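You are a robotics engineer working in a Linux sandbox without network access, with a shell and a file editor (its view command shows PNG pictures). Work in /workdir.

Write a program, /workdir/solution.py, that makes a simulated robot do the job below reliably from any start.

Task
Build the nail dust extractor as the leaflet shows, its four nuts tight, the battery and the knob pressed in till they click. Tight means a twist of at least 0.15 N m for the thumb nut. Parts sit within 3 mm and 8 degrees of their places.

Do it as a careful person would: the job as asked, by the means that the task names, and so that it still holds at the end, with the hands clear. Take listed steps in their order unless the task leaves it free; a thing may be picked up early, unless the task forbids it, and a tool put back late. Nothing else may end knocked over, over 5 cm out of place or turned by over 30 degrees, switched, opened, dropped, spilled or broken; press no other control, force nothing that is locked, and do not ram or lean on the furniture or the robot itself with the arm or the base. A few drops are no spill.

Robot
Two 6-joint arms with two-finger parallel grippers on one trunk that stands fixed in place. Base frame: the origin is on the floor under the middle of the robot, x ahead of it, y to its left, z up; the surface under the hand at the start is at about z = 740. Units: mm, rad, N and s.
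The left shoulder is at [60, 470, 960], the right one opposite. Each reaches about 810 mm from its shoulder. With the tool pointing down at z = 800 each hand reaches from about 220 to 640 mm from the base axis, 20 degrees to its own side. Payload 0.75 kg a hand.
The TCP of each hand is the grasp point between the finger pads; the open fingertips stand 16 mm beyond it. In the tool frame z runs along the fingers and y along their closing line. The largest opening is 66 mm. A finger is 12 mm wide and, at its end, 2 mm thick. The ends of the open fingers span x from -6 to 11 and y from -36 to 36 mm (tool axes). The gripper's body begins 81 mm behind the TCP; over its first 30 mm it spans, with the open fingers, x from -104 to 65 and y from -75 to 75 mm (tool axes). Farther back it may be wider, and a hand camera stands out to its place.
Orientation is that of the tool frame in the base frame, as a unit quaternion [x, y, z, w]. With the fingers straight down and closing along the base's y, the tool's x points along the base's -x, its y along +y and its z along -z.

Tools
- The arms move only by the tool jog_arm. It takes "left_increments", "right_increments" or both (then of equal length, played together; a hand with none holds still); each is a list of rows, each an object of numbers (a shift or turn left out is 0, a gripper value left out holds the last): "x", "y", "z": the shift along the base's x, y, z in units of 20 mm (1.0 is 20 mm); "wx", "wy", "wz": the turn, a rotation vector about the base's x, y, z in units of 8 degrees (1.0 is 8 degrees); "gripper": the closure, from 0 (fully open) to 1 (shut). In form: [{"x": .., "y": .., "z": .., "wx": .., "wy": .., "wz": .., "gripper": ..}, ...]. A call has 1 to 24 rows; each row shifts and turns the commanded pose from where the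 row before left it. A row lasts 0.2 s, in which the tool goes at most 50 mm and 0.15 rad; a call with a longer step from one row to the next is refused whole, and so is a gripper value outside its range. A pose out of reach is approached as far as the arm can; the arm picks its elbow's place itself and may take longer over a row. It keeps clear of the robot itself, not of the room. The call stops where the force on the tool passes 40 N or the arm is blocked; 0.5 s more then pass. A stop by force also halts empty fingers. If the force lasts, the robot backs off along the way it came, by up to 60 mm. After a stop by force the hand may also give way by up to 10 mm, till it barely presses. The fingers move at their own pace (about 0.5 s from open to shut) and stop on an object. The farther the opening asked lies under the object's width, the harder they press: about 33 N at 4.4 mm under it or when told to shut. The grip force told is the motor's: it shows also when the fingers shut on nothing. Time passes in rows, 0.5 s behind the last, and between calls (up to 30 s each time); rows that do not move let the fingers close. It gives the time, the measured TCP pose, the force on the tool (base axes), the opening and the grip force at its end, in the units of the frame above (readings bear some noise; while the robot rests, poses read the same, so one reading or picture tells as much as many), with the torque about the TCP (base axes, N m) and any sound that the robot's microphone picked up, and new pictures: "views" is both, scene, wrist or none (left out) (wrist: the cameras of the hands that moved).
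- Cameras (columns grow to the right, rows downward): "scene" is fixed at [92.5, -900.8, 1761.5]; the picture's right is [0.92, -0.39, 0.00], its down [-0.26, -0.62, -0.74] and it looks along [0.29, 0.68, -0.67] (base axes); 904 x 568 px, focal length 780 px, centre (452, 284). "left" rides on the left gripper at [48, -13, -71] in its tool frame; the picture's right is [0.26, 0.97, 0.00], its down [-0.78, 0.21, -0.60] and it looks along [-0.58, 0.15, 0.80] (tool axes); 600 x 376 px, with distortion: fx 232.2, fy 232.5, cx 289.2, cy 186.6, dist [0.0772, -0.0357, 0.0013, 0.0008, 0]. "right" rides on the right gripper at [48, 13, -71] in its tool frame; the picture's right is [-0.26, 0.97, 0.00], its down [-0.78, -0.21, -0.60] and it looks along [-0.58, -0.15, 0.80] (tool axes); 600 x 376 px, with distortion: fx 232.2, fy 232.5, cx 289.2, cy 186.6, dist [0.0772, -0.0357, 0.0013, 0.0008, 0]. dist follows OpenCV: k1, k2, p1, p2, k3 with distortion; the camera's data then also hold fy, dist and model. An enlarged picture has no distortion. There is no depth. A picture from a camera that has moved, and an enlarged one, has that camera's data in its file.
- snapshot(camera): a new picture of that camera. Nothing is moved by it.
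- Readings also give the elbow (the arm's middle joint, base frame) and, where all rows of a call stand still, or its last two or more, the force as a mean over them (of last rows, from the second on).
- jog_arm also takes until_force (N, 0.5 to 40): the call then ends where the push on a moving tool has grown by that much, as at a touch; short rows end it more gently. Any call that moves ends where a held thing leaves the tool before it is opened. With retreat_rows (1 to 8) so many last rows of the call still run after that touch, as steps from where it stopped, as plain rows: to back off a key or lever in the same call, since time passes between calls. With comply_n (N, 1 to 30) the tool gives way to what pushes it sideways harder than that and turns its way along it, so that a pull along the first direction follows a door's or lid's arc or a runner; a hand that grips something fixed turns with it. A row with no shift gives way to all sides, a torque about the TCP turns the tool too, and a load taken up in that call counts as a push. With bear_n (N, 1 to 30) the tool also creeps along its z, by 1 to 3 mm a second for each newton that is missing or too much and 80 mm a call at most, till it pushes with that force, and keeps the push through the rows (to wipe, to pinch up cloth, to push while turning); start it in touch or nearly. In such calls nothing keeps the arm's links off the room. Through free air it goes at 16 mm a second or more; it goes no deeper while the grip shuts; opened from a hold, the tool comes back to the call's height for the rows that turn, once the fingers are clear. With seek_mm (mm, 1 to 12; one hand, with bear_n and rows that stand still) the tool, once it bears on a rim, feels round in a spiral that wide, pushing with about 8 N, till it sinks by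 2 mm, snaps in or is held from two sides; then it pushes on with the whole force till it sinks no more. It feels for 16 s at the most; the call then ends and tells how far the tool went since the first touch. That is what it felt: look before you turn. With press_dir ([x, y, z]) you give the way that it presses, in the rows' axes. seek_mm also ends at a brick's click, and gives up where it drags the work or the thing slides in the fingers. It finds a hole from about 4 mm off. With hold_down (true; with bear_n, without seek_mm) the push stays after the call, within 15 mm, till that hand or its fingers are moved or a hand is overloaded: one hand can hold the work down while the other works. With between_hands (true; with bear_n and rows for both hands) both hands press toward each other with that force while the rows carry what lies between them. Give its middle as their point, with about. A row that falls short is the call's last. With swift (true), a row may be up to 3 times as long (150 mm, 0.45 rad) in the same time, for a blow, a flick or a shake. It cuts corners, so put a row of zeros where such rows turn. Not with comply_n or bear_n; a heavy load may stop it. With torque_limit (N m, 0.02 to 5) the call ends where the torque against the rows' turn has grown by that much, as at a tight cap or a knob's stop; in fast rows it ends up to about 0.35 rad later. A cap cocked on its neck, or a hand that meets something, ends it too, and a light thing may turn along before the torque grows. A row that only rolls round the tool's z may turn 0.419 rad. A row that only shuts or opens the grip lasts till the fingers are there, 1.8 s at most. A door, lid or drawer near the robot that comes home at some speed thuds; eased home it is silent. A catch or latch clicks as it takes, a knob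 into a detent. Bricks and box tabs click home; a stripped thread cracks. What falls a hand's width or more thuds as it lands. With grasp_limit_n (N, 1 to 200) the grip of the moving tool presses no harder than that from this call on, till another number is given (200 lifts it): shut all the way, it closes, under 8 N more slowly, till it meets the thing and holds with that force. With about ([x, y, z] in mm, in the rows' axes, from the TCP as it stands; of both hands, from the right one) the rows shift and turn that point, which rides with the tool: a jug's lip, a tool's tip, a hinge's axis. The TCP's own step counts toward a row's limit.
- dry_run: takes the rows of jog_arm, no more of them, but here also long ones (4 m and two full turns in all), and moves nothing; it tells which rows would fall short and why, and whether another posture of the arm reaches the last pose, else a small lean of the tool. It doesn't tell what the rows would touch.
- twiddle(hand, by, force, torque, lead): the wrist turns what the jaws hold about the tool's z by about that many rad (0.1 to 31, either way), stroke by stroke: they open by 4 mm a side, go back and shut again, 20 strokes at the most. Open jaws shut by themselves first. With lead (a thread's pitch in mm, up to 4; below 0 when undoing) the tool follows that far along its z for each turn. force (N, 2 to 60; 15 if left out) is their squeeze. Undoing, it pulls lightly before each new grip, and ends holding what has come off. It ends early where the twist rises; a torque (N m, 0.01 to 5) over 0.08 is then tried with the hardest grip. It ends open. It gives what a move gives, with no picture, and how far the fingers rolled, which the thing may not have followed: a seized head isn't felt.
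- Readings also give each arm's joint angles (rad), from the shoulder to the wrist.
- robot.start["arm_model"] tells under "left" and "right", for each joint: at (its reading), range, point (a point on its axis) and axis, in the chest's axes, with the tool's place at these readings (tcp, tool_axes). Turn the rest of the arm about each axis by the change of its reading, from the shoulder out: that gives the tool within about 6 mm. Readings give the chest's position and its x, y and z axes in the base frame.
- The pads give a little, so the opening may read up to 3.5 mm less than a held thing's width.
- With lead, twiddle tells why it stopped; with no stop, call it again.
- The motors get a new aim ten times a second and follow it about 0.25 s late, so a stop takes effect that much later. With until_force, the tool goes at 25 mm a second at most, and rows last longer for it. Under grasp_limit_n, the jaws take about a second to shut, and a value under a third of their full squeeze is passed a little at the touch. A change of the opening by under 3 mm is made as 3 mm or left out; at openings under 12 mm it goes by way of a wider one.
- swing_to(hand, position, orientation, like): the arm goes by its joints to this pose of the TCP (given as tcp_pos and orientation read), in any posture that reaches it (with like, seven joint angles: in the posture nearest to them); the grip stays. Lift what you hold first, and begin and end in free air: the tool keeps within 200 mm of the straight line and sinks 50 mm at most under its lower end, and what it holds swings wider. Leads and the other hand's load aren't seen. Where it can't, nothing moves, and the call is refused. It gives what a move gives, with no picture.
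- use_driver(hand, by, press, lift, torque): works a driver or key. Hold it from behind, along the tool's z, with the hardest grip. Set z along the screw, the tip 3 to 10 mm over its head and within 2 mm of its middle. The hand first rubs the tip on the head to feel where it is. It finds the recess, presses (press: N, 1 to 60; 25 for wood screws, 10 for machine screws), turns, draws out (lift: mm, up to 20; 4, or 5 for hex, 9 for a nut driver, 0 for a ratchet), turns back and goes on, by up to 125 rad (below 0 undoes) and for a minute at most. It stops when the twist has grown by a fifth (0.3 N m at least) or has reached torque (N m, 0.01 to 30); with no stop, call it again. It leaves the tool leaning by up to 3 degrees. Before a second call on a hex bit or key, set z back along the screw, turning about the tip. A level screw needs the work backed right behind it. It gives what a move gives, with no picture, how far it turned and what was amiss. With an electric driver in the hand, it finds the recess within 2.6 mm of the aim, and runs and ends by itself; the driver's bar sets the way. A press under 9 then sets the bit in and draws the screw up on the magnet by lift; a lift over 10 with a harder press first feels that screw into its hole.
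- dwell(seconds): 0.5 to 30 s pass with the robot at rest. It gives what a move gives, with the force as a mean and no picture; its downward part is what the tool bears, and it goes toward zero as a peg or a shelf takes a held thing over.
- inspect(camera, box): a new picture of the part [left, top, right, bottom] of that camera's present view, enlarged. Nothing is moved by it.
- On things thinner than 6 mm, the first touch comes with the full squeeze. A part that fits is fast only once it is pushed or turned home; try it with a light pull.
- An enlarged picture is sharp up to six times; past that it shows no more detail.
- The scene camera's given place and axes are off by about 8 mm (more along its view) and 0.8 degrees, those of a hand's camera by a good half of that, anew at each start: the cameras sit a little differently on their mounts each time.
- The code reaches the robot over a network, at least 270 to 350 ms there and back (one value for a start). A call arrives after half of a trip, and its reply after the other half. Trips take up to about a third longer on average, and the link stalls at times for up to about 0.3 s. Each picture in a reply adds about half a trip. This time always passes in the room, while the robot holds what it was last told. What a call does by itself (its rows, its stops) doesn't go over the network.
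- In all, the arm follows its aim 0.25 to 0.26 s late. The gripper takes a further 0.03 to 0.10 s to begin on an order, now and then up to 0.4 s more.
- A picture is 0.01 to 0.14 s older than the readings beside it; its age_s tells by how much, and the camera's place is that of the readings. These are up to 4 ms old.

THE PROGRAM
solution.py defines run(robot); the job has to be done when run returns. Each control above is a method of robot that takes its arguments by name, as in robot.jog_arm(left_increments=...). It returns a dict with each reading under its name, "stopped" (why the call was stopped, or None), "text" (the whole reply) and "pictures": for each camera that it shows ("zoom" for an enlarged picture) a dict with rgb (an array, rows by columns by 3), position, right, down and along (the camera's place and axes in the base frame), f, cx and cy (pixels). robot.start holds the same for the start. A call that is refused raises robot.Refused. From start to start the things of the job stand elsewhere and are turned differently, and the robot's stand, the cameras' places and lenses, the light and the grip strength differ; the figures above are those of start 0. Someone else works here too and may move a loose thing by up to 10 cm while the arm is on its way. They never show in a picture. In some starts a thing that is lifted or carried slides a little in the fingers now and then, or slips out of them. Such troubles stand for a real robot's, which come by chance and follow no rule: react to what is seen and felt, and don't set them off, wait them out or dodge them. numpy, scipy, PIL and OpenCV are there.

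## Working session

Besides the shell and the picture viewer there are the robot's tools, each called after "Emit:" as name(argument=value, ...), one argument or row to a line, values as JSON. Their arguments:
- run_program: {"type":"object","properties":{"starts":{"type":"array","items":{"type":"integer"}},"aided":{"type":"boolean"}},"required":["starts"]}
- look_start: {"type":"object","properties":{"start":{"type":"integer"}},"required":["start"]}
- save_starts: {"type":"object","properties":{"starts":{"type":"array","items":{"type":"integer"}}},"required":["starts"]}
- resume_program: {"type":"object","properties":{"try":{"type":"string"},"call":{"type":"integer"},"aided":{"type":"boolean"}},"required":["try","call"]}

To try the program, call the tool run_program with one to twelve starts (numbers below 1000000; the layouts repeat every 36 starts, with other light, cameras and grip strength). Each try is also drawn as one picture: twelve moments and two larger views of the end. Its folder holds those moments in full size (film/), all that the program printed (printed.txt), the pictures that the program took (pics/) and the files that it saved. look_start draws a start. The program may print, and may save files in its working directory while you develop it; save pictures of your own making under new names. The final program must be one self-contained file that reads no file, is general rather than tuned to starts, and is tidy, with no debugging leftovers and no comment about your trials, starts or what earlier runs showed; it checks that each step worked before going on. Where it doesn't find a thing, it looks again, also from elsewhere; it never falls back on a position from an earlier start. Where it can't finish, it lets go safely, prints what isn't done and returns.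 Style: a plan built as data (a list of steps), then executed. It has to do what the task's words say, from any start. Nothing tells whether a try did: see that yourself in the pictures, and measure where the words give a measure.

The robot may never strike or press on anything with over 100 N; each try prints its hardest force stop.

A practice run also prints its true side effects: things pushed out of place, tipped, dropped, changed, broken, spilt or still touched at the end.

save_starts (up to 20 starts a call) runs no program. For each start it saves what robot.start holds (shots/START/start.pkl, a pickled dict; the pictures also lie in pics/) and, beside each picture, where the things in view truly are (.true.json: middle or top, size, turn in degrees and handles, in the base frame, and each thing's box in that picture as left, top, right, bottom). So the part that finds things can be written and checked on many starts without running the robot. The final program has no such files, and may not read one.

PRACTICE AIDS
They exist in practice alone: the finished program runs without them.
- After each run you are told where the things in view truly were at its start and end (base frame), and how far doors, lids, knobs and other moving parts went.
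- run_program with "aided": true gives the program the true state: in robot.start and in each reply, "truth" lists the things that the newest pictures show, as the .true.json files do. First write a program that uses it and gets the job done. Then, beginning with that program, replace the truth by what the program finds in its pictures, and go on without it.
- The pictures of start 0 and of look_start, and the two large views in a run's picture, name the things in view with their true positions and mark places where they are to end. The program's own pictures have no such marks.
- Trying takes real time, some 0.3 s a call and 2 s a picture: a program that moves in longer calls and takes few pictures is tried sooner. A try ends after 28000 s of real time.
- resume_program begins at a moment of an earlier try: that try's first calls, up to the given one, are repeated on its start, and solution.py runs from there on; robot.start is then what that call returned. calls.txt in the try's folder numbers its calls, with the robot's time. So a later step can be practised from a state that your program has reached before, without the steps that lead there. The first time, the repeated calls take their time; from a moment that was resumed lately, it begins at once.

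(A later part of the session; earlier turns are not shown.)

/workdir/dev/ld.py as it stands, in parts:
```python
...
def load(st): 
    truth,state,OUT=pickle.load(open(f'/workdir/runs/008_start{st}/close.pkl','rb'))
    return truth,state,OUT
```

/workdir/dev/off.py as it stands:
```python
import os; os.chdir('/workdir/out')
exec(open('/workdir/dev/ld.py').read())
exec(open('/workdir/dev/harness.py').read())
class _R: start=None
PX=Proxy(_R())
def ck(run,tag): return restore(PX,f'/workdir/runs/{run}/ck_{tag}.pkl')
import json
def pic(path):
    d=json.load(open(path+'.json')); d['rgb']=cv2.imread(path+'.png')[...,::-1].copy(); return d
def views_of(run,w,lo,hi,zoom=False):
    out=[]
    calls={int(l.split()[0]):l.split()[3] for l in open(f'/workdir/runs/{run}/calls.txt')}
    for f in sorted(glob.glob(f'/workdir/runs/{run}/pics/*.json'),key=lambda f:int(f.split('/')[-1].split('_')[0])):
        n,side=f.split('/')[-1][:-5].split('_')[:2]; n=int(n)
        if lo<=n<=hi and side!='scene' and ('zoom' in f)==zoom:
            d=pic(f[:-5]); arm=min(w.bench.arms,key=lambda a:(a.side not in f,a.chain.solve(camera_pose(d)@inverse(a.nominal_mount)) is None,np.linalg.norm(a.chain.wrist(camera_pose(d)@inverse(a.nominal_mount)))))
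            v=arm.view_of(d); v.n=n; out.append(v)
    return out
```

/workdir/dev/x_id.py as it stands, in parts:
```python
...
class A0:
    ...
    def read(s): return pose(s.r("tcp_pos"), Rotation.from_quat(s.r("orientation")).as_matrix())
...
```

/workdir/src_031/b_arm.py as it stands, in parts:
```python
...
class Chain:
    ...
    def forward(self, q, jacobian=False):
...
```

Emit:
run_program(
  starts=[2,4,6,8,9,10,11,12,13,14,17,26],
)

```text
start 2: the program ran to its end; ended at 3353 s after 1750 calls; force stops 0; side effects: none; picture: runs/031_start2/film.png
truly, at the start (base frame, mm): extractor housing middle [510.0, 50.0, 784.0], turned -90.0 degrees; fan damper middle [341.0, 213.0, 745.0], turned 61.0 degrees; frame spacer middle [340.0, 298.0, 745.0], turned 108.0 degrees; fan damper middle [369.0, 32.0, 745.0], turned 57.0 degrees; frame spacer middle [405.0, 333.0, 753.0], turned 149.0 degrees; fan damper middle [378.0, 93.0, 745.0], turned -88.0 degrees; frame spacer middle [348.0, 79.0, 745.0], turned 108.0 degrees; fan damper middle [379.0, 536.0, 745.0], turned -38.0 degrees; frame spacer middle [434.0, 281.0, 753.0], turned -111.0 degrees; extractor fan middle [579.0, 484.0, 760.0], turned -141.0 degrees; filter frame middle [608.0, 288.0, 759.0], turned 154.0 degrees; filter cassette middle [500.0, -368.0, 758.0], turned -161.0 degrees; filter cassette middle [680.0, -387.0, 756.0], turned 43.0 degrees; extractor grille middle [589.0, -182.0, 763.0], turned -95.0 degrees; wrist rest middle [422.0, -286.0, 763.0], turned -95.0 degrees; thumb nut middle [321.0, -243.0, 747.0], turned -157.0 degrees
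truly, at the end (base frame, mm): extractor housing middle [509.0, 52.0, 784.0], turned -90.0 degrees; filter frame middle [484.0, 78.0, 804.0], turned 90.0 degrees; filter cassette middle [484.0, 50.0, 805.0], turned 89.0 degrees; filter cassette middle [485.0, 105.0, 805.0], turned -90.0 degrees; extractor grille middle [484.0, 79.0, 823.0], turned -90.0 degrees; wrist rest middle [590.0, 78.0, 833.0], turned -90.0 degrees; thumb nut middle [432.0, 131.0, 825.0], turned 127.0 degrees; thumb nut middle [431.0, 26.0, 825.0], turned -115.0 degrees; thumb nut middle [537.0, 130.0, 825.0], turned 71.0 degrees; thumb nut middle [536.0, 25.0, 825.0], turned -155.0 degrees; battery pack middle [543.0, -30.0, 781.0], turned 90.0 degrees; speed knob middle [441.0, -29.0, 795.0], turned -10.0 degrees; fan board middle [500.0, 335.0, 745.0], turned -90.0 degrees; grille board middle [532.0, -239.0, 748.0], turned -95.0 degrees
the fan at 0, 0: stopped in row 7 (left hand): the held thing left the tool; the commanded pose is now the measured one
the fan at 0, 0: stopped in row 16 (left hand): the held thing left the tool; the commanded pose is now the measured one
DONE

start 4: the program ran to its end; ended at 3502 s after 1830 calls; force stops 0; side effects: none; picture: runs/031_start4/film.png
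truly, at the start (base frame, mm): extractor housing middle [460.0, 50.0, 784.0], turned -90.0 degrees; fan damper middle [278.0, 324.0, 745.0], turned 105.0 degrees; frame spacer middle [379.0, 558.0, 745.0], turned -104.0 degrees; fan damper middle [387.0, 473.0, 753.0], turned 12.0 degrees; frame spacer middle [401.0, 234.0, 753.0], turned 34.0 degrees; fan damper middle [339.0, 212.0, 753.0], turned -75.0 degrees; frame spacer middle [288.0, 50.0, 745.0], turned 113.0 degrees; fan damper middle [428.0, 534.0, 745.0], turned 95.0 degrees; frame spacer middle [281.0, 169.0, 745.0], turned 21.0 degrees; extractor fan middle [550.0, 469.0, 760.0], turned -176.0 degrees; filter frame middle [528.0, 250.0, 759.0], turned 15.0 degrees; filter cassette middle [546.0, -289.0, 758.0], turned -90.0 degrees; filter cassette middle [566.0, -388.0, 757.0], turned 52.0 degrees; extractor grille middle [502.0, -173.0, 763.0], turned -90.0 degrees; wrist rest middle [344.0, -291.0, 763.0], turned -90.0 degrees; thumb nut middle [322.0, -175.0, 755.0], turned 113.0 degrees
truly, at the end (base frame, mm): extractor housing middle [429.0, 61.0, 784.0], turned -89.0 degrees; filter frame middle [404.0, 87.0, 804.0], turned 91.0 degrees; filter cassette middle [404.0, 114.0, 805.0], turned -90.0 degrees; filter cassette middle [405.0, 60.0, 805.0], turned 90.0 degrees; extractor grille middle [404.0, 87.0, 823.0], turned -89.0 degrees; wrist rest middle [509.0, 88.0, 833.0], turned -89.0 degrees; thumb nut middle [456.0, 140.0, 825.0], turned -89.0 degrees; thumb nut middle [457.0, 35.0, 825.0], turned 158.0 degrees; thumb nut middle [351.0, 139.0, 825.0], turned 73.0 degrees; thumb nut middle [352.0, 34.0, 825.0], turned 124.0 degrees; battery pack middle [465.0, -20.0, 781.0], turned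 -89.0 degrees; speed knob middle [363.0, -21.0, 795.0], turned -152.0 degrees; fan board middle [450.0, 335.0, 745.0], turned -90.0 degrees; grille board middle [450.0, -235.0, 748.0], turned -90.0 degrees
the spacer at 52, -52: the spacer isn't where it was
the battery at 60, -108: the battery doesn't show in its seat
DONE

start 6: the program ran to its end; ended at 3679 s after 1948 calls; force stops 0; side effects: none; picture: runs/031_start6/film.png
truly, at the start (base frame, mm): extractor housing middle [475.0, -9.0, 784.0], turned -93.0 degrees; fan damper middle [280.0, 263.0, 745.0], turned 111.0 degrees; frame spacer middle [288.0, 329.0, 745.0], turned -177.0 degrees; fan damper middle [294.0, 71.0, 745.0], turned 24.0 degrees; frame spacer middle [403.0, 145.0, 753.0], turned -179.0 degrees; fan damper middle [269.0, -7.0, 745.0], turned -175.0 degrees; frame spacer middle [389.0, 520.0, 745.0], turned 159.0 degrees; fan damper middle [369.0, 254.0, 753.0], turned 172.0 degrees; frame spacer middle [277.0, 398.0, 745.0], turned -102.0 degrees; extractor fan middle [574.0, 409.0, 760.0], turned 56.0 degrees; filter frame middle [576.0, 202.0, 759.0], turned -20.0 degrees; filter cassette middle [386.0, -478.0, 750.0], turned -81.0 degrees; filter cassette middle [581.0, -370.0, 758.0], turned 92.0 degrees; extractor grille middle [502.0, -223.0, 763.0], turned -90.0 degrees; wrist rest middle [363.0, -314.0, 763.0], turned 92.0 degrees; thumb nut middle [455.0, 141.0, 755.0], turned 125.0 degrees
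truly, at the end (base frame, mm): extractor housing middle [470.0, -9.0, 784.0], turned -94.0 degrees; filter frame middle [447.0, 19.0, 804.0], turned 86.0 degrees; filter cassette middle [449.0, 46.0, 805.0], turned 86.0 degrees; filter cassette middle [446.0, -8.0, 805.0], turned 86.0 degrees; extractor grille middle [447.0, 20.0, 823.0], turned -94.0 degrees; wrist rest middle [552.0, 12.0, 833.0], turned -94.0 degrees; thumb nut middle [503.0, 68.0, 825.0], turned 90.0 degrees; thumb nut middle [399.0, 75.0, 825.0], turned 95.0 degrees; thumb nut middle [391.0, -30.0, 825.0], turned 88.0 degrees; thumb nut middle [496.0, -37.0, 825.0], turned -164.0 degrees; battery pack middle [499.0, -93.0, 781.0], turned -94.0 degrees; speed knob middle [398.0, -86.0, 795.0], turned -147.0 degrees; grille board middle [450.0, -285.0, 748.0], turned -90.0 degrees; fan board middle [450.0, 285.0, 745.0], turned -90.0 degrees
the damper at -52, -52: the damper isn't where it was
the cassette at 0, 27: it doesn't go in
the nut at 52, -52: stopped in row 1 (right hand): the held thing left the tool; the commanded pose is now the measured one
the nut at 52, -52: it isn't between the fingers
the battery at 60, -108: it doesn't go in
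DONE

start 8: the program ran to its end; ended at 3067 s after 1624 calls; force stops 0; side effects: none; picture: runs/031_start8/film.png
truly, at the start (base frame, mm): extractor housing middle [469.0, 93.0, 784.0], turned -86.0 degrees; fan damper middle [271.0, 265.0, 745.0], turned 83.0 degrees; frame spacer middle [292.0, 425.0, 745.0], turned -12.0 degrees; fan damper middle [620.0, 230.0, 745.0], turned -4.0 degrees; frame spacer middle [379.0, 230.0, 745.0], turned 132.0 degrees; fan damper middle [486.0, 577.0, 745.0], turned 24.0 degrees; frame spacer middle [328.0, 431.0, 753.0], turned -62.0 degrees; frame spacer middle [660.0, 300.0, 745.0], turned -99.0 degrees; extractor fan middle [325.0, 532.0, 759.0], turned 177.0 degrees; filter frame middle [501.0, 373.0, 759.0], turned 115.0 degrees; filter cassette middle [451.0, -350.0, 756.0], turned -150.0 degrees; filter cassette middle [581.0, -350.0, 756.0], turned 162.0 degrees; extractor grille middle [502.0, -123.0, 763.0], turned -90.0 degrees; wrist rest middle [344.0, -241.0, 763.0], turned -90.0 degrees; thumb nut middle [300.0, -11.0, 747.0], turned 48.0 degrees; thumb nut middle [325.0, 75.0, 747.0], turned -126.0 degrees
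truly, at the end (base frame, mm): extractor housing middle [468.0, 95.0, 784.0], turned -87.0 degrees; extractor fan middle [443.0, 119.0, 770.0], turned 93.0 degrees; filter frame middle [442.0, 119.0, 804.0], turned 93.0 degrees; filter cassette middle [444.0, 92.0, 805.0], turned 93.0 degrees; filter cassette middle [441.0, 145.0, 805.0], turned -87.0 degrees; extractor grille middle [442.0, 120.0, 823.0], turned -87.0 degrees; wrist rest middle [547.0, 125.0, 833.0], turned -87.0 degrees; thumb nut middle [492.0, 174.0, 825.0], turned 21.0 degrees; thumb nut middle [393.0, 64.0, 825.0], turned 126.0 degrees; thumb nut middle [387.0, 169.0, 825.0], turned 74.0 degrees; thumb nut middle [497.0, 70.0, 825.0], turned -18.0 degrees; battery pack middle [507.0, 15.0, 781.0], turned 93.0 degrees; speed knob middle [406.0, 9.0, 795.0], turned 7.0 degrees; fan board middle [450.0, 385.0, 745.0], turned -102.0 degrees; grille board middle [450.0, -185.0, 748.0], turned -90.0 degrees
DONE

start 9: the program ran to its end; ended at 611 s after 244 calls; force stops 0; side effects: none; picture: runs/031_start9/film.png
truly, at the start (base frame, mm): extractor housing middle [442.0, 97.0, 784.0], turned -89.0 degrees; fan damper middle [279.0, 342.0, 745.0], turned -143.0 degrees; frame spacer middle [286.0, 464.0, 745.0], turned 68.0 degrees; fan damper middle [392.0, 593.0, 745.0], turned 150.0 degrees; frame spacer middle [414.0, 459.0, 753.0], turned 83.0 degrees; fan damper middle [281.0, 172.0, 745.0], turned 161.0 degrees; frame spacer middle [588.0, 179.0, 745.0], turned 147.0 degrees; fan damper middle [584.0, 441.0, 753.0], turned -80.0 degrees; frame spacer middle [273.0, 285.0, 745.0], turned 61.0 degrees; extractor fan middle [492.0, 545.0, 759.0], turned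 -180.0 degrees; filter frame middle [480.0, 307.0, 759.0], turned -121.0 degrees; filter cassette middle [679.0, -399.0, 750.0], turned 94.0 degrees; filter cassette middle [541.0, -287.0, 758.0], turned -113.0 degrees; extractor grille middle [502.0, -123.0, 763.0], turned -90.0 degrees; wrist rest middle [338.0, -286.0, 763.0], turned -103.0 degrees; thumb nut middle [288.0, 40.0, 747.0], turned 138.0 degrees
truly, at the end (base frame, mm): extractor housing middle [442.0, 97.0, 784.0], turned -89.0 degrees; fan damper middle [279.0, 342.0, 745.0], turned -143.0 degrees; frame spacer middle [286.0, 464.0, 745.0], turned 68.0 degrees; fan damper middle [392.0, 593.0, 745.0], turned 150.0 degrees; fan damper middle [281.0, 172.0, 745.0], turned 161.0 degrees; frame spacer middle [588.0, 179.0, 745.0], turned 147.0 degrees; fan damper middle [584.0, 441.0, 753.0], turned -80.0 degrees; frame spacer middle [273.0, 285.0, 745.0], turned 61.0 degrees; extractor fan middle [492.0, 545.0, 759.0], turned -180.0 degrees; filter frame middle [480.0, 307.0, 759.0], turned -121.0 degrees; filter cassette middle [679.0, -399.0, 750.0], turned 94.0 degrees; filter cassette middle [541.0, -287.0, 758.0], turned -113.0 degrees; extractor grille middle [502.0, -123.0, 763.0], turned -90.0 degrees; wrist rest middle [338.0, -286.0, 763.0], turned -103.0 degrees; thumb nut middle [288.0, 40.0, 747.0], turned 138.0 degrees; thumb nut middle [266.0, -285.0, 747.0], turned 60.0 degrees
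 in call
    s.n+=1; r=f(**k); s.last=r
              ~^^^^^
    return self._answer()
           ~~~~~~~~~~~~^^
Refused: it found no way there; nothing moved

start 10: the program ran to its end; ended at 3881 s after 2010 calls; force stops 0; side effects: none; picture: runs/031_start10/film.png
truly, at the start (base frame, mm): extractor housing middle [502.0, -3.0, 784.0], turned 88.0 degrees; fan damper middle [259.0, 323.0, 745.0], turned -173.0 degrees; frame spacer middle [264.0, 248.0, 745.0], turned -110.0 degrees; fan damper middle [293.0, 317.0, 745.0], turned -172.0 degrees; frame spacer middle [277.0, 443.0, 745.0], turned 27.0 degrees; fan damper middle [394.0, 287.0, 753.0], turned 61.0 degrees; frame spacer middle [369.0, 447.0, 753.0], turned 8.0 degrees; fan damper middle [326.0, 53.0, 745.0], turned 13.0 degrees; frame spacer middle [282.0, 404.0, 745.0], turned 75.0 degrees; extractor fan middle [511.0, 495.0, 758.0], turned 12.0 degrees; filter frame middle [531.0, 244.0, 759.0], turned -85.0 degrees; filter cassette middle [481.0, -496.0, 750.0], turned 54.0 degrees; filter cassette middle [615.0, -390.0, 755.0], turned -97.0 degrees; extractor grille middle [502.0, -223.0, 763.0], turned -90.0 degrees; wrist rest middle [344.0, -341.0, 763.0], turned -90.0 degrees; thumb nut middle [290.0, -116.0, 747.0], turned -155.0 degrees
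truly, at the end (base frame, mm): extractor housing middle [483.0, 11.0, 784.0], turned 90.0 degrees; filter frame middle [508.0, -15.0, 804.0], turned -91.0 degrees; filter cassette middle [508.0, 12.0, 805.0], turned -91.0 degrees; filter cassette middle [508.0, -42.0, 805.0], turned -91.0 degrees; extractor grille middle [508.0, -15.0, 823.0], turned -90.0 degrees; wrist rest middle [403.0, -14.0, 833.0], turned -91.0 degrees; thumb nut middle [456.0, 38.0, 825.0], turned 32.0 degrees; thumb nut middle [560.0, -68.0, 825.0], turned 135.0 degrees; thumb nut middle [561.0, 37.0, 825.0], turned -31.0 degrees; thumb nut middle [455.0, -67.0, 825.0], turned -100.0 degrees; battery pack middle [449.0, 94.0, 781.0], turned 90.0 degrees; speed knob middle [551.0, 93.0, 795.0], turned 180.0 degrees; fan board middle [473.0, 312.0, 745.0], turned -85.0 degrees; grille board middle [450.0, -285.0, 748.0], turned -90.0 degrees
the fan at 0, 0: the fan isn't where it was
the nut at -52, -52: the nut isn't between the fingers
the battery at 60, -108: the battery doesn't show in its seat
DONE

start 11: the program ran to its end; ended at 3679 s after 2044 calls; force stops 0; side effects: none; picture: runs/031_start11/film.png
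truly, at the start (base frame, mm): extractor housing middle [510.0, 50.0, 784.0], turned -90.0 degrees; fan damper middle [335.0, 423.0, 745.0], turned -105.0 degrees; frame spacer middle [450.0, 247.0, 753.0], turned 6.0 degrees; fan damper middle [317.0, 124.0, 745.0], turned -133.0 degrees; fan damper middle [549.0, 554.0, 745.0], turned 8.0 degrees; frame spacer middle [393.0, 572.0, 745.0], turned 55.0 degrees; fan damper middle [332.0, 261.0, 745.0], turned 130.0 degrees; frame spacer middle [361.0, 167.0, 745.0], turned -175.0 degrees; extractor fan middle [562.0, 407.0, 760.0], turned -91.0 degrees; filter frame middle [560.0, 263.0, 759.0], turned -91.0 degrees; filter cassette middle [593.0, -370.0, 758.0], turned -2.0 degrees; filter cassette middle [316.0, -309.0, 750.0], turned -179.0 degrees; extractor grille middle [604.0, -158.0, 763.0], turned -178.0 degrees; wrist rest middle [423.0, -411.0, 761.0], turned -111.0 degrees; thumb nut middle [321.0, -145.0, 747.0], turned 48.0 degrees; thumb nut middle [406.0, -228.0, 755.0], turned 20.0 degrees
truly, at the end (base frame, mm): extractor housing middle [506.0, 53.0, 784.0], turned -90.0 degrees; filter frame middle [481.0, 80.0, 804.0], turned -91.0 degrees; filter cassette middle [482.0, 106.0, 805.0], turned 89.0 degrees; filter cassette middle [481.0, 53.0, 805.0], turned 89.0 degrees; extractor grille middle [481.0, 80.0, 823.0], turned -90.0 degrees; wrist rest middle [587.0, 78.0, 833.0], turned -90.0 degrees; thumb nut middle [534.0, 26.0, 825.0], turned 2.0 degrees; thumb nut middle [429.0, 27.0, 825.0], turned 58.0 degrees; thumb nut middle [534.0, 131.0, 825.0], turned 78.0 degrees; thumb nut middle [429.0, 132.0, 825.0], turned 98.0 degrees; battery pack middle [540.0, -29.0, 781.0], turned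 90.0 degrees; speed knob middle [439.0, -29.0, 795.0], turned -11.0 degrees; fan board middle [509.0, 336.0, 745.0], turned -91.0 degrees; grille board middle [509.0, -237.0, 748.0], turned -91.0 degrees
the cassette at 0, -27: it doesn't go in
DONE

start 12: the program ran to its end; ended at 5015 s after 2335 calls; force stops 1, the hardest at 40 N; side effects: none; picture: runs/031_start12/film.png
truly, at the start (base frame, mm): extractor housing middle [513.0, 41.0, 784.0], turned -90.0 degrees; fan damper middle [334.0, 334.0, 745.0], turned -5.0 degrees; frame spacer middle [332.0, 154.0, 745.0], turned -155.0 degrees; fan damper middle [448.0, 177.0, 753.0], turned -92.0 degrees; frame spacer middle [341.0, 397.0, 745.0], turned -107.0 degrees; fan damper middle [440.0, 328.0, 753.0], turned -34.0 degrees; frame spacer middle [329.0, 121.0, 745.0], turned 168.0 degrees; fan damper middle [373.0, -49.0, 745.0], turned -134.0 degrees; frame spacer middle [326.0, 16.0, 745.0], turned -32.0 degrees; extractor fan middle [588.0, 424.0, 760.0], turned 34.0 degrees; filter frame middle [588.0, 242.0, 759.0], turned -86.0 degrees; filter cassette middle [598.0, -479.0, 750.0], turned 47.0 degrees; filter cassette middle [577.0, -316.0, 758.0], turned -157.0 degrees; extractor grille middle [552.0, -173.0, 763.0], turned -90.0 degrees; wrist rest middle [452.0, -489.0, 755.0], turned -39.0 degrees; thumb nut middle [335.0, -256.0, 747.0], turned -148.0 degrees
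truly, at the end (base frame, mm): extractor housing middle [512.0, 42.0, 784.0], turned -90.0 degrees; extractor fan middle [488.0, 68.0, 770.0], turned 0.0 degrees; filter frame middle [488.0, 69.0, 804.0], turned -90.0 degrees; filter cassette middle [487.0, 42.0, 805.0], turned 90.0 degrees; filter cassette middle [488.0, 95.0, 805.0], turned 90.0 degrees; extractor grille middle [487.0, 68.0, 823.0], turned -90.0 degrees; wrist rest middle [452.0, -489.0, 755.0], turned -39.0 degrees; thumb nut middle [558.0, 25.0, 829.0], turned 69.0 degrees; thumb nut middle [540.0, 15.0, 830.0], turned -100.0 degrees; thumb nut middle [540.0, 120.0, 825.0], turned -52.0 degrees; thumb nut middle [435.0, 121.0, 825.0], turned 164.0 degrees; battery pack middle [494.0, -289.0, 769.0], turned -90.0 degrees; fan board middle [511.0, 320.0, 745.0], turned -90.0 degrees; dust extractor leaflet middle [833.0, 60.0, 873.0], turned -85.0 degrees; grille board middle [500.0, -235.0, 748.0], turned -90.0 degrees
the nut at 52, -52: it isn't between the fingers
the nut at 52, -52: no hand can turn the nut
the nut at 52, -52: no hand can turn the nut
the nut at 52, -52: no hand can turn the nut
the nut at 52, -52: no hand can turn the nut
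the nut at 52, -52: no hand can turn the nut
the nut at -52, -52: the nut can't be got to its place
the nut at -52, -52: no such part is to be seen
the nut at -52, -52: no such part is to be seen
the nut at -52, -52: no such part is to be seen
"solution.py", line 274, in error
    tool = self.tool
           ^^^^^^^^^
  File "solution.py", line 264, in tool
    return self.chain.forward(self.angles + self.offsets)
                              ~~~~~~~~~~~~^~~~~~~~~~~~~~
TypeError: unsupported operand type(s) for +: 'NoneType' and 'float'

start 13: the program ran to its end; ended at 3497 s after 1749 calls; force stops 0; side effects: none; picture: runs/031_start13/film.png
truly, at the start (base frame, mm): extractor housing middle [460.0, 200.0, 784.0], turned -90.0 degrees; fan damper middle [343.0, 660.0, 745.0], turned -19.0 degrees; frame spacer middle [400.0, 644.0, 745.0], turned -99.0 degrees; fan damper middle [308.0, 294.0, 745.0], turned 78.0 degrees; frame spacer middle [385.0, 386.0, 753.0], turned 143.0 degrees; fan damper middle [289.0, 679.0, 745.0], turned -30.0 degrees; frame spacer middle [312.0, 543.0, 753.0], turned -71.0 degrees; fan damper middle [266.0, 348.0, 745.0], turned -136.0 degrees; frame spacer middle [291.0, 146.0, 745.0], turned 172.0 degrees; extractor fan middle [530.0, 566.0, 760.0], turned 54.0 degrees; filter frame middle [487.0, 402.0, 759.0], turned -89.0 degrees; filter cassette middle [486.0, -246.0, 755.0], turned 90.0 degrees; filter cassette middle [619.0, -225.0, 755.0], turned 76.0 degrees; extractor grille middle [549.0, -25.0, 763.0], turned 171.0 degrees; wrist rest middle [308.0, -137.0, 763.0], turned 90.0 degrees; thumb nut middle [264.0, 101.0, 747.0], turned 149.0 degrees
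truly, at the end (base frame, mm): extractor housing middle [459.0, 201.0, 784.0], turned -90.0 degrees; filter frame middle [434.0, 227.0, 804.0], turned -90.0 degrees; filter cassette middle [434.0, 254.0, 805.0], turned -90.0 degrees; filter cassette middle [434.0, 200.0, 805.0], turned -90.0 degrees; extractor grille middle [433.0, 227.0, 823.0], turned 90.0 degrees; wrist rest middle [539.0, 227.0, 833.0], turned -90.0 degrees; thumb nut middle [486.0, 280.0, 825.0], turned 121.0 degrees; thumb nut middle [381.0, 279.0, 825.0], turned 97.0 degrees; thumb nut middle [486.0, 175.0, 825.0], turned 34.0 degrees; thumb nut middle [381.0, 174.0, 825.0], turned 49.0 degrees; battery pack middle [493.0, 119.0, 781.0], turned -90.0 degrees; speed knob middle [392.0, 119.0, 795.0], turned -13.0 degrees; fan board middle [434.0, 474.0, 745.0], turned -89.0 degrees
the damper at 52, -52: the damper isn't where it was
the battery at 60, -108: the battery isn't where it was
DONE

start 14: the program ran to its end; ended at 3171 s after 1608 calls; force stops 0; side effects: none; picture: runs/031_start14/film.png
truly, at the start (base frame, mm): extractor housing middle [467.0, -1.0, 784.0], turned -91.0 degrees; fan damper middle [330.0, 487.0, 745.0], turned -97.0 degrees; frame spacer middle [281.0, 230.0, 745.0], turned -161.0 degrees; fan damper middle [369.0, 516.0, 745.0], turned 46.0 degrees; frame spacer middle [380.0, 367.0, 753.0], turned 3.0 degrees; fan damper middle [541.0, 257.0, 753.0], turned 140.0 degrees; frame spacer middle [322.0, 284.0, 753.0], turned 114.0 degrees; fan damper middle [295.0, 469.0, 745.0], turned -35.0 degrees; frame spacer middle [408.0, 364.0, 753.0], turned 65.0 degrees; extractor fan middle [568.0, 405.0, 760.0], turned 113.0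 degrees; filter frame middle [446.0, 201.0, 759.0], turned 13.0 degrees; filter cassette middle [593.0, -377.0, 758.0], turned -81.0 degrees; filter cassette middle [328.0, -233.0, 758.0], turned 179.0 degrees; extractor grille middle [502.0, -223.0, 763.0], turned -90.0 degrees; wrist rest middle [362.0, -443.0, 762.0], turned -94.0 degrees; thumb nut middle [262.0, -161.0, 747.0], turned -78.0 degrees
truly, at the end (base frame, mm): extractor housing middle [459.0, -5.0, 784.0], turned -89.0 degrees; extractor fan middle [434.0, 21.0, 770.0], turned 91.0 degrees; filter frame middle [434.0, 21.0, 804.0], turned 90.0 degrees; filter cassette middle [435.0, -5.0, 805.0], turned -89.0 degrees; filter cassette middle [434.0, 48.0, 805.0], turned -90.0 degrees; extractor grille middle [434.0, 21.0, 823.0], turned -90.0 degrees; wrist rest middle [539.0, 22.0, 833.0], turned 90.0 degrees; thumb nut middle [381.0, 73.0, 825.0], turned -49.0 degrees; thumb nut middle [382.0, -32.0, 825.0], turned -141.0 degrees; thumb nut middle [487.0, -31.0, 825.0], turned 70.0 degrees; thumb nut middle [486.0, 74.0, 825.0], turned 89.0 degrees; battery pack middle [495.0, -86.0, 793.0], turned -89.0 degrees; speed knob middle [393.0, -87.0, 795.0], turned 135.0 degrees; fan board middle [450.0, 285.0, 745.0], turned -90.0 degrees; grille board middle [450.0, -285.0, 748.0], turned -90.0 degrees
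the battery at 60, -108: the battery doesn't show in its seat
the battery at 60, -108: the battery can't be got to its place
the battery at 60, -108: the battery can't be got to its place
the battery at 60, -108: the battery can't be got to its place
the battery at 60, -108: the battery can't be got to its place
the battery at 60, -108: the battery can't be got to its place
FAILED [18]

start 17: the program ran to its end; ended at 4097 s after 1946 calls; force stops 0; side effects: none; picture: runs/031_start17/film.png
truly, at the start (base frame, mm): extractor housing middle [429.0, 7.0, 784.0], turned -90.0 degrees; fan damper middle [423.0, 217.0, 753.0], turned 70.0 degrees; frame spacer middle [279.0, 441.0, 745.0], turned -119.0 degrees; fan damper middle [353.0, 400.0, 753.0], turned 161.0 degrees; frame spacer middle [286.0, 285.0, 745.0], turned 83.0 degrees; fan damper middle [430.0, 509.0, 745.0], turned 3.0 degrees; frame spacer middle [380.0, 209.0, 753.0], turned -123.0 degrees; fan damper middle [300.0, 155.0, 747.0], turned 91.0 degrees; frame spacer middle [525.0, 472.0, 745.0], turned 47.0 degrees; extractor fan middle [502.0, 357.0, 760.0], turned -90.0 degrees; filter frame middle [538.0, 208.0, 759.0], turned 17.0 degrees; filter cassette middle [546.0, -339.0, 758.0], turned -90.0 degrees; filter cassette middle [601.0, -425.0, 757.0], turned 52.0 degrees; extractor grille middle [502.0, -223.0, 763.0], turned -90.0 degrees; wrist rest middle [389.0, -469.0, 760.0], turned 74.0 degrees; thumb nut middle [281.0, -141.0, 747.0], turned 110.0 degrees
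truly, at the end (base frame, mm): extractor housing middle [429.0, 7.0, 784.0], turned -90.0 degrees; fan damper middle [457.0, 85.0, 753.0], turned 57.0 degrees; frame spacer middle [279.0, 441.0, 745.0], turned -119.0 degrees; frame spacer middle [286.0, 285.0, 745.0], turned 83.0 degrees; frame spacer middle [450.0, 269.0, 753.0], turned -124.0 degrees; extractor fan middle [502.0, 357.0, 760.0], turned -90.0 degrees; filter frame middle [538.0, 208.0, 759.0], turned 17.0 degrees; filter cassette middle [546.0, -339.0, 758.0], turned -90.0 degrees; filter cassette middle [601.0, -425.0, 757.0], turned 52.0 degrees; extractor grille middle [502.0, -223.0, 763.0], turned -90.0 degrees; wrist rest middle [510.0, 33.0, 833.0], turned -90.0 degrees; thumb nut middle [281.0, -141.0, 747.0], turned 110.0 degrees; thumb nut middle [289.0, -63.0, 747.0], turned -148.0 degrees; thumb nut middle [276.0, -222.0, 747.0], turned -39.0 degrees; battery pack middle [464.0, -75.0, 781.0], turned -90.0 degrees; speed knob middle [626.0, -187.0, 748.0], turned -82.0 degrees
the damper at -52, -52: no such part is to be seen
the damper at -52, -52: no such part is to be seen
the damper at -52, -52: no such part is to be seen
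the damper at -52, -52: no such part is to be seen
the damper at -52, -52: no such part is to be seen
the damper at -52, -52: no such part is to be seen
the knob at -42, -108: the grille can't be got out of the way
the knob at -42, -108: the grille can't be got out of the way
the knob at -42, -108: the grille can't be got out of the way
the knob at -42, -108: the grille can't be got out of the way
the knob at -42, -108: the grille can't be got out of the way
the knob at -42, -108: the grille can't be got out of the way
FAILED [0, 17]

start 26: the program ran to its end; ended at 4485 s after 2461 calls; force stops 1, the hardest at 40 N; side effects: none; picture: runs/031_start26/film.png
truly, at the start (base frame, mm): extractor housing middle [517.0, 9.0, 784.0], turned -90.0 degrees; fan damper middle [315.0, 345.0, 745.0], turned 13.0 degrees; frame spacer middle [330.0, 204.0, 745.0], turned -180.0 degrees; fan damper middle [446.0, 211.0, 753.0], turned 45.0 degrees; frame spacer middle [389.0, 468.0, 745.0], turned 69.0 degrees; fan damper middle [449.0, 475.0, 745.0], turned -129.0 degrees; frame spacer middle [338.0, -67.0, 745.0], turned -6.0 degrees; fan damper middle [322.0, 448.0, 745.0], turned -138.0 degrees; frame spacer middle [373.0, -62.0, 745.0], turned 128.0 degrees; extractor fan middle [592.0, 407.0, 760.0], turned -167.0 degrees; filter frame middle [596.0, 229.0, 759.0], turned 47.0 degrees; filter cassette middle [325.0, -236.0, 750.0], turned -11.0 degrees; filter cassette middle [634.0, -379.0, 758.0], turned 8.0 degrees; extractor grille middle [552.0, -223.0, 763.0], turned -90.0 degrees; wrist rest middle [394.0, -341.0, 763.0], turned -90.0 degrees; thumb nut middle [571.0, -453.0, 747.0], turned -160.0 degrees
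truly, at the end (base frame, mm): extractor housing middle [454.0, 19.0, 784.0], turned -90.0 degrees; filter frame middle [429.0, 46.0, 804.0], turned 90.0 degrees; filter cassette middle [429.0, 72.0, 805.0], turned 90.0 degrees; filter cassette middle [429.0, 19.0, 805.0], turned -90.0 degrees; extractor grille middle [428.0, 45.0, 823.0], turned -90.0 degrees; wrist rest middle [534.0, 46.0, 833.0], turned 90.0 degrees; thumb nut middle [481.0, -7.0, 825.0], turned -144.0 degrees; thumb nut middle [376.0, -8.0, 825.0], turned -81.0 degrees; thumb nut middle [376.0, 97.0, 825.0], turned 131.0 degrees; thumb nut middle [481.0, 98.0, 825.0], turned -163.0 degrees; battery pack middle [489.0, -63.0, 781.0], turned -90.0 degrees; speed knob middle [387.0, -63.0, 795.0], turned 64.0 degrees; fan board middle [495.0, 281.0, 745.0], turned -90.0 degrees; grille board middle [500.0, -285.0, 748.0], turned -90.0 degrees
the damper at 52, 52: the damper isn't where it was
the spacer at -52, 52: stopped in row 1 (left hand): the force on the tool passed its limit at 40 N (the readings are from after the stop); the commanded pose is now the measured one
the spacer at -52, -52: there is no free way for the right hand
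the battery at 60, -108: it doesn't go in
the battery at 60, -108: it doesn't go in
the battery at 60, -108: it doesn't go in
the battery at 60, -108: it doesn't go in
DONE
```

```bash
cd /workdir; grep -h END runs/031_start*/log.txt | tr '\n' ';'; echo; tail -22 runs/031_start9/log.txt | grep -v '^    \|~' | cut -c1-200; tail -3 runs/031_start9/calls.txt; for s in 2 4 6 8 10 11 13 14 17 26; do echo == $s; grep -v '  fit\|TEXT' runs/031_start$s/log.txt | sed -n '/STEP 18/,/STEP 19/p' | grep 'TAKE\|insert\|ighted\|SIGHTED\|TROUBLE\|POKE' | cut -c1-130 | head -12; done
```

```text
END real 3349 cpu 185;END real 3236 cpu 179;END real 3025 cpu 231;END real 2934 cpu 235;END real 2285 cpu 264;END real 3045 cpu 169;END real 3972 cpu 190;END real 3003 cpu 151;END real 3351 cpu 157;END real 2756 cpu 147;
  File "solution.py", line 1163, in go
  File "solution.py", line 423, in anchor
  File "solution.py", line 2351, in call
Refused: it found no way there; nothing moved

241 605.6 s jog_arm
242 605.9 s inspect
243 610.2 s jog_arm
== 2
 TAKE battery [ 522.6 -291.9  747.7] tilt 0 right lean 25->25 cost 2.9  True call 1606
   insert True over -2.0 err [-1.  -0.4 -6.7 -0.  -0.   0.1] push 4.5 call 1641
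   sighted q0.69 150 [ 0.9  0.  -2.4  0.1  0.2  0.4] call 1645
 POKE right lean 25
== 4
 TAKE battery [ 439.8 -293.5  747. ] tilt 0 right lean 10->10 cost 1.0  True call 1692
   insert True over -2.3 err [-0.1  0.   0.6  0.1  0.1 -0. ] push -1.8 call 1720
   NOT SIGHTED q0.81 164 [ 0.3 -0.3 -4.2 -1.   0.7  0.2] call 1724
   NOT SIGHTED q0.81 166 [ 1.1  0.4 -5.2 -0.1 -0.1  0. ] call 1726
 TROUBLE the battery doesn't show in its seat call 1726
   NOT SIGHTED q0.85 164 [ 1.9  0.8  7.8 -0.2 -0.1  0.2] call 1731
   sighted q0.76 164 [-0.9 -0.2 -1.5 -1.1  0.7  1.5] call 1733
 POKE right lean 10
== 6
 TAKE battery [ 441.2 -344.3  747.9] tilt 0 right lean 5->5 cost 0.7  True call 1711
   insert False over 6.8 err [ 1.1 -0.7  4.2 -0.5  1.4 -0.2] push 2.1 call 1740
   insert False over 7.3 err [-1.2 -0.5 -8.7 -0.4  1.7 -0.3] push 11.0 call 1755
   insert False over 8.0 err [-0.8 -0.3 -2.  -0.7  1.6 -0.1] push 7.3 call 1772
   insert False over 7.3 err [-2.7  0.5 -8.8 -0.7  2.  -0.5] push 10.6 call 1787
   insert False over 6.6 err [-0.1 -0.3 -3.1 -1.   1.3 -0.1] push 9.2 call 1802
   insert False over 7.4 err [-1.2 -1.2 -3.9 -0.1  2.1 -0.2] push 7.1 call 1820
 TROUBLE it doesn't go in call 1821
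 TROUBLE the battery  call 1833
   NOT SIGHTED q0.34 113 [-2.1 -2.  -5.6  1.  -0.6 -0.1] call 1837
   NOT SIGHTED q0.20 135 [-0.9  0.1  1.1 -0.4 -0.3 -0.1] call 1839
 TAKE battery [ 440.7 -344.3  747.6] tilt 0 right lean 5->5 cost 2.1  True call 1843
== 8
 TAKE battery [ 437.9 -238.7  747.2] tilt 0 right lean 30->30 cost 2.9  True call 1481
   insert True over -2.8 err [-1.  -0.4 -3.1 -0.2  0.5  0.1] push -0.8 call 1513
   NOT SIGHTED q0.80 183 [ 0.6  0.8 -3.7  0.7  0.1 -0.2] call 1517
   sighted q0.71 132 [ 0.5  0.5 -2.9 -0.   0.4 -0. ] call 1519
 POKE left lean 20
== 10
 TAKE battery [ 446.9 -337.3  745.9] tilt 0 right lean 0->0 cost 5.0  [ 352.5 -175.5  748. ] call 1779
 TROUBLE the battery  call 1803
 TAKE battery [ 353.  -177.3  745.9] tilt 0 left lean 35->35 cost 3.6  True call 1807
   insert False over 7.2 err [-0.1  0.5 -6.1  0.3 -0.2 -0.1] push 7.3 call 1839
   insert False over 7.8 err [-0.2  1.1 -6.8  0.6 -0.3 -0.1] push 9.4 call 1856
   insert False over 7.8 err [-2.7  0.5 -9.1  0.4  0.6  0.3] push 9.2 call 1871
   insert True over -2.1 err [ 1.5  0.2 -0.7  0.5 -0.8  0.1] push 1.6 call 1887
   NOT SIGHTED q0.82 150 [-0.5  0.7 -3.1 -0.5  0.1  0.1] call 1891
   NOT SIGHTED q0.62 147 [-0.8  0.4 -4.6 -0.9  0.6  0.1] call 1893
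 TROUBLE the battery doesn't show in its seat call 1893
   NOT SIGHTED q0.58 128 [-0.5 -0.1  9.3 -0.2  0.2 -0.2] call 1898
   NOT SIGHTED q0.66 144 [-0.6  0.6 -4.1 -0.5 -0.3  0. ] call 1900
== 11
 TAKE battery [ 495.9 -292.1  747.8] tilt 0 right lean 25->25 cost 2.4  True call 1825
   insert False over 8.3 err [-1.8 -1.8 -7.2 -2.  -0.1  0.1] push 7.0 call 1851
   insert False over 8.2 err [ -2.7  -1.  -14.5  -2.    0.4   0.3] push 7.0 call 1868
   insert False over 8.9 err [-1.3  0.7  2.1 -1.7 -0.7 -0.1] push -2.1 call 1883
   insert False over 8.1 err [-1.2  0.9 -9.5 -1.8 -0.1  0.2] push 8.5 call 1901
   insert True over -2.8 err [-2.5  1.9 -3.7 -1.8  0.1  0.1] push -1.9 call 1919
   sighted q0.79 141 [ 0.  -0.7 -2.8  0.4 -0.1  0.1] call 1923
 POKE right lean 25
== 13
 TAKE wrist rest [ 309.7 -136.4  747.8] tilt 0 left lean 20->20 cost 1.5  [510.4 399.5 748. ] call 1514
 TROUBLE the wrist rest  call 1538
 TAKE battery [ 421.3 -138.8  782.7] tilt 160 right lean 47->50 cost 10.8  [ 378.6 -136.   782. ] call 1542
 TROUBLE the battery isn't where it was call 1546
 TAKE battery [ 417.4 -166.9  764.7] tilt 90 right lean 40->50 cost 10.3  [ 435.4 -121.5  782. ] call 1554
 TROUBLE the battery  call 1582
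 TAKE battery [ 435.4 -118.5  782.6] tilt 90 left lean 45->45 cost 4.8  [460.4 474.5 748. ] call 1586
 TROUBLE the battery  call 1610
 TAKE battery [461.3 476.3 749.1] tilt 0 left lean 0->0 cost 0.4  True call 1614
   insert False over 7.1 err [-2.7 -1.  -6.   0.9  0.3 -0.4] push 7.5 call 1642
   insert False over 5.3 err [-3.3 -1.5 -7.6  0.9 -0.  -0.6] push 6.2 call 1659
   insert True over -2.3 err [-0.1  0.4 -3.8  0.4 -0.5  0. ] push -1.0 call 1677
== 14
 TAKE battery [ 445.6 -338.7  747.9] tilt 0 right lean 5->5 cost 0.7  True call 1470
   insert True over 4.8 err [ 2.1 -0.9 -2.8  0.2  0.7 -0.1] push 8.6 call 1499
   NOT SIGHTED q0.75 162 [-1.1  0.2 -3.1  0.2  1.1 -0.8] call 1503
   NOT SIGHTED q0.80 164 [-0.9 -0.5 -4.  -0.7  0.1  0.4] call 1505
 TROUBLE the battery doesn't show in its seat call 1505
   NOT SIGHTED q0.77 128 [ 1.1  0.9  9.2 -0.3  0.1 -0.2] call 1510
   NOT SIGHTED q0.77 131 [-0.2 -0.2 -3.2 -0.1  0.6  0.2] call 1512
 TROUBLE the battery can't be got to its place call 1516
   NOT SIGHTED q0.80 158 [ 1.6  0.2  8.8  0.3 -0.1  0.1] call 1521
   NOT SIGHTED q0.81 164 [-0.3 -0.2 -3.2 -0.9  0.4  0.4] call 1523
 TROUBLE the battery can't be got to its place call 1527
   NOT SIGHTED q0.78 158 [ 1.6 -0.1  8.9  0.5 -0.1 -0.3] call 1532
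== 17
 TAKE battery [ 452.5 -336.6  748.8] tilt 0 right lean 5->5 cost 0.6  True call 1828
   insert True over -3.1 err [-0.2  0.9 -0.  -0.3 -0.2 -0.1] push -1.7 call 1855
   sighted q0.77 164 [-0.4 -0.2 -2.7  0.3  1.4 -0.3] call 1859
 POKE right lean 5
== 26
 TAKE battery [ 499.1 -336.9  749.1] tilt 0 right lean 10->10 cost 0.9  True call 1795
   insert False over 8.0 err [-1.6 -1.1 -6.9 -0.7 -1.1  0.3] push 8.4 call 1820
   insert False over 8.7 err [-1.3 -1.1 -5.1 -0.8 -1.5  0.1] push 7.9 call 1838
   insert False over 8.4 err [-2.3 -2.4 -9.8 -1.  -1.   0.3] push 6.4 call 1853
   insert False over 7.7 err [-0.9 -0.9 -4.1 -0.9 -1.3  0.1] push 7.4 call 1871
   insert False over 8.8 err [-0.7 -0.5 -7.7 -0.7 -1.3  0.1] push 10.7 call 1885
   insert False over 8.9 err [-0.6 -0.8 -2.7 -0.8 -1.4 -0. ] push 6.9 call 1899
 TROUBLE it doesn't go in call 1900
 TROUBLE the battery  call 1914
   NOT SIGHTED q0.35 113 [-1.5 -1.8 -4.9  0.8 -0.4 -0.1] call 1918
   NOT SIGHTED q0.22 136 [-0.   0.4  2.4 -0.8 -0.1 -0.3] call 1920
 TAKE battery [ 499.4 -338.6  749.5] tilt 0 right lean 10->10 cost 2.4  True call 1924
```

```bash
cd /workdir && grep -v '  fit\|TEXT' runs/031_start12/log.txt | sed -n '/STEP 14/,$p' | grep -v '^  File\|^    [a-z~^]' | cut -c1-150 | awk 'NR<34 || /TROUBLE|STOP|STEP|TAKE/' | head -75; tail -22 runs/031_start12/log.txt | grep File | cut -c1-100
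```

```text
STEP 14 the nut at 52, -52 call 935 real 1491 cpu 149
 TAKE nut [ 330.4 -259.5  739.5] tilt 0 right lean 30->30 cost 2.2  True call 935
   gap 21.1 13.9
   load q0.80 tilt 0.8
   load q0.79 tilt 0.2
   housing q0.64 135 [ 0.5  0.4 -0.1  0.   0.   0.2]
   load q0.71 tilt 1.7
   insert True over -0.6 err [ -2.   -2.1 -10.3  -1.2   0.6  -0.2] push 5.4 call 972
   sighted q0.70 144 [ 0.6  0.   0.3 -0.2  0.3  0. ] call 976
 STROKE left 13 lean 30 D 663
   sighted q0.76 144 [ 0.9  0.7  0.4 -0.2  0.3 -0. ] call 982
   turn 987 (12, False) z107.6 tw [1] maxerr [3.  0.2 5.6] end [-3.  -0.2 -5.6]
 TROUBLE it isn't between the fingers call 990
 RECOVER call 990
   NOT SIGHTED q0.07 144 [ 0.3  0.7  0.2 -0.1  0.4 -0. ] call 996
 TROUBLE the nut  call 996
 EX 1000 [536.3   9.2 834.3] ['nut'] ('nut', array([548.4,  22.6, 828.8]), 'tilt 90')
 TAKE nut [ 418.  -171.2  747.3] tilt 3 right lean 31->30 cost 2.2  True call 1000
   gap 20.4 13.7
   load q0.79 tilt 3.5
   load q0.72 tilt 0.3
   housing q0.62 134 [ 0.5  0.4 -0.1  0.   0.   0.2]
   load q0.64 tilt 0.7
   insert True over 0.0 err [-1.8 -1.7 -9.5 -1.2  0.7  0. ] push 7.4 call 1036
   sighted q0.56 144 [ 0.6 -0.2  0.4 -0.1  0.1  0. ] call 1040
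 TROUBLE no hand can turn the nut call 1040
 RECOVER call 1040
   MOVE_HOUSING q0.65 [2.1 0.8 0.6 0.  0.  0.1]
   sighted q0.63 144 [-1.  -0.3 -0.1  0.  -0.1  0. ] call 1045
 TROUBLE no hand can turn the nut call 1045
 RECOVER call 1045
   MOVE_HOUSING q0.67 [-0.8  0.1  0.3  0.  -0.  -0. ]
   sighted q0.61 144 [-0.4 -0.5  0.2  0.  -0.  -0. ] call 1050
 TROUBLE no hand can turn the nut call 1050
 TROUBLE no hand can turn the nut call 1055
 TROUBLE no hand can turn the nut call 1060
 TROUBLE the nut at 52, -52 failed 6 times call 1060
STEP 15 the nut at -52, 52 call 1061 real 1641 cpu 155
 TAKE nut [ 683.2 -111.6  739.5] tilt 0 right lean 45->45 cost 5.1  [360.  136.6 740. ] call 1061
 TROUBLE the nut  call 1086
 TAKE nut [360.5 136.1 740.5] tilt 0 left lean 0->0 cost 0.1  True call 1090
STEP 16 the nut at -52, -52 call 1251 real 2080 cpu 160
 TROUBLE the nut can't be got to its place call 1251
 TROUBLE no hand can look at 536, 10 call 1256
 TROUBLE no hand can look at 537, 11 call 1283
 TROUBLE no hand can look at 752, -11 call 1283
 TROUBLE no hand can look at 768, -112 call 1293
 TROUBLE no hand can look at 754, -25 call 1301
 TROUBLE no hand can look at 741, -10 call 1434
 TROUBLE no hand can look at 754, -25 call 1436
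 TROUBLE no hand can look at 760, -112 call 1442
 TROUBLE no hand can look at 754, -9 call 1450
 TROUBLE no hand can look at 558, -57 call 1454
   STOP 1608 swing_to stopped (right hand): the force on the tool passed its limit at 40 N (the readings are from after the stop); the commanded pose 
 TROUBLE no hand can look at 774, -125 call 1609
 TROUBLE no hand can look at 751, -25 call 1615
 TROUBLE no hand can look at 745, -0 call 1615
 TROUBLE no hand can look at 752, -12 call 1615
 TROUBLE no hand can look at 755, 0 call 1619
 TROUBLE no such part is to be seen call 1635
 TROUBLE no hand can look at 754, -27 call 1771
 TROUBLE no hand can look at 760, -136 call 1771
 TROUBLE no hand can look at 759, -113 call 1775
 TROUBLE no hand can look at 631, -295 call 1781
 TROUBLE no hand can look at 540, -55 call 1781
 TROUBLE no hand can look at 743, -11 call 1783
 TROUBLE no hand can look at 752, -16 call 1934
 TROUBLE no hand can look at 757, -28 call 1934
 TROUBLE no hand can look at 631, -293 call 1940
 TROUBLE no such part is to be seen call 1955
 TROUBLE no hand can look at 753, -14 call 2115
 TROUBLE no hand can look at 551, -56 call 2115
 TROUBLE no hand can look at 753, -31 call 2115
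 TROUBLE no hand can look at 760, -43 call 2121
 TROUBLE no hand can look at 753, -23 call 2270
  File "solution.py", line 2393, in run
  File "solution.py", line 2471, in main
  File "solution.py", line 2012, in clear_hands
  File "solution.py", line 410, in rise
  File "solution.py", line 274, in error
  File "solution.py", line 264, in tool
```

```bash
cd /workdir && cat > dev/r4.py <<'EOF'
exec(open('/workdir/dev/off.py').read())
np.set_printoptions(suppress=True,precision=2,linewidth=220)
rec=pickle.load(open(f'/workdir/runs/{sys.argv[1]}/rec.pkl','rb')); w=ck('031_start2','00'); A={a.side:a for a in w.bench.arms}
for side,cmd,q,F,way,aim in rec[-int(sys.argv[2]):]:
    a=A[side]; print(side[0],'aim',aim,a.chain.forward(aim)[:3,3].round(),'q-aim',None if q is None else q-aim,'F',F[:3].round())
EOF
python dev/r4.py 031_start9 4; grep -B8 Traceback runs/031_start9/log.txt | cut -c1-200; grep File runs/031_start9/log.txt | cut -c1-80; python dev/r4.py 031_start12 6
```

```text
l aim [ 0.11 -0.27  2.64 -0.2   0.62  0.64] [280. 470. 854.] q-aim [ 0.    0.   -0.   -0.01  0.    0.02] F [10. -1. -3.]
l aim [-0.43  0.34  2.11  0.27  1.2   0.3 ] [313. 410. 821.] q-aim [ 0.01 -0.    0.01 -0.   -0.01  0.  ] F [-8.  5.  2.]
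l aim [-0.62 -0.08  2.45 -0.2   0.62  0.61] [271. 290. 854.] q-aim [ 0.   -0.01  0.01  0.01  0.   -0.  ] F [ 8. -5. -3.]
l aim [-1.24  0.32  2.15  0.48  1.08  0.54] [227. 237. 820.] q-aim [ 0.13 -0.08  0.06 -0.15 -0.1   0.02] F [-3.  9.  1.]
 EX 207 [ 274.  -281.8  752. ] ['nut'] ('nut', array([ 272.1, -282.6,  739. ]), 'tilt 0')
 EX 213 [577.6 448.8 752. ] ['damper'] ('damper', array([578.3, 448.4, 747. ]), 'tilt 0')
 EX 218 [382.6 593.8 752. ] ['damper'] ('damper', array([385.1, 598. , 738.7]), 'tilt 0')
 EX 223 [280.  175.5 752. ] ['damper'] ('damper', array([278.2, 175.3, 740.3]), 'tilt 0')
 EX 227 [274.5 344.5 752. ] ['damper'] ('damper', array([275. , 346.1, 739.9]), 'tilt 0')
 EX 232 [582.2 191.7 752. ] ['spacer'] ('spacer', array([585.3, 185.7, 737.9]), 'tilt 0')
 EX 236 [409.2 465.5 752. ] ['spacer'] ('spacer', array([409.3, 464.8, 746.5]), 'tilt 0')
 EX 240 [281.2 467.8 752. ] ['spacer'] ('spacer', array([281.7, 468.8, 739.1]), 'tilt 0')
Traceback (most recent call last):
  File "solution.py", line 2393, in run
  File "solution.py", line 2463, in main
  File "solution.py", line 2130, in prepare
  File "solution.py", line 1486, in survey
  File "solution.py", line 1465, in gather
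  File "solution.py", line 1470, in follow_up
  File "solution.py", line 2420, in g
  File "solution.py", line 1442, in examine
  File "solution.py", line 1448, in close_up
  File "solution.py", line 1154, in travel
  File "solution.py", line 1163, in go
  File "solution.py", line 423, in anchor
  File "solution.py", line 2351, in call
l aim [-0.35 -0.47  2.26  0.05  1.22 -0.32] [283. 397. 989.] q-aim [-0.01  0.01 -0.03 -0.    0.03 -0.01] F [ 8. -2.  4.]
l aim [-0.09  0.32  1.39  0.23  1.41 -1.51] [514. 475. 990.] q-aim [-0.01 -0.   -0.02 -0.01  0.02  0.  ] F [-11.   0.  -3.]
l aim [-0.8   0.62  0.97  0.14  1.57 -1.71] [440. 116. 966.] q-aim [ 0.    0.01 -0.04 -0.01  0.02  0.01] F [-12.  13.  -5.]
l aim [-0.51  0.49  1.06 -0.13  1.24  0.35] [ 538.  175. 1020.] q-aim [-0.01  0.01 -0.04  0.    0.04 -0.01] F [17. -9.  4.]
l aim [ 0.03  0.78  0.65 -0.02  1.4   0.07] [672. 482. 984.] q-aim [-0.01  0.03 -0.08  0.    0.05 -0.01] F [5. 0. 5.]
l aim [-0.76  0.91  0.42  0.29  1.66 -1.06] [527. 101. 981.] q-aim None F [-2.  2.  1.]
```

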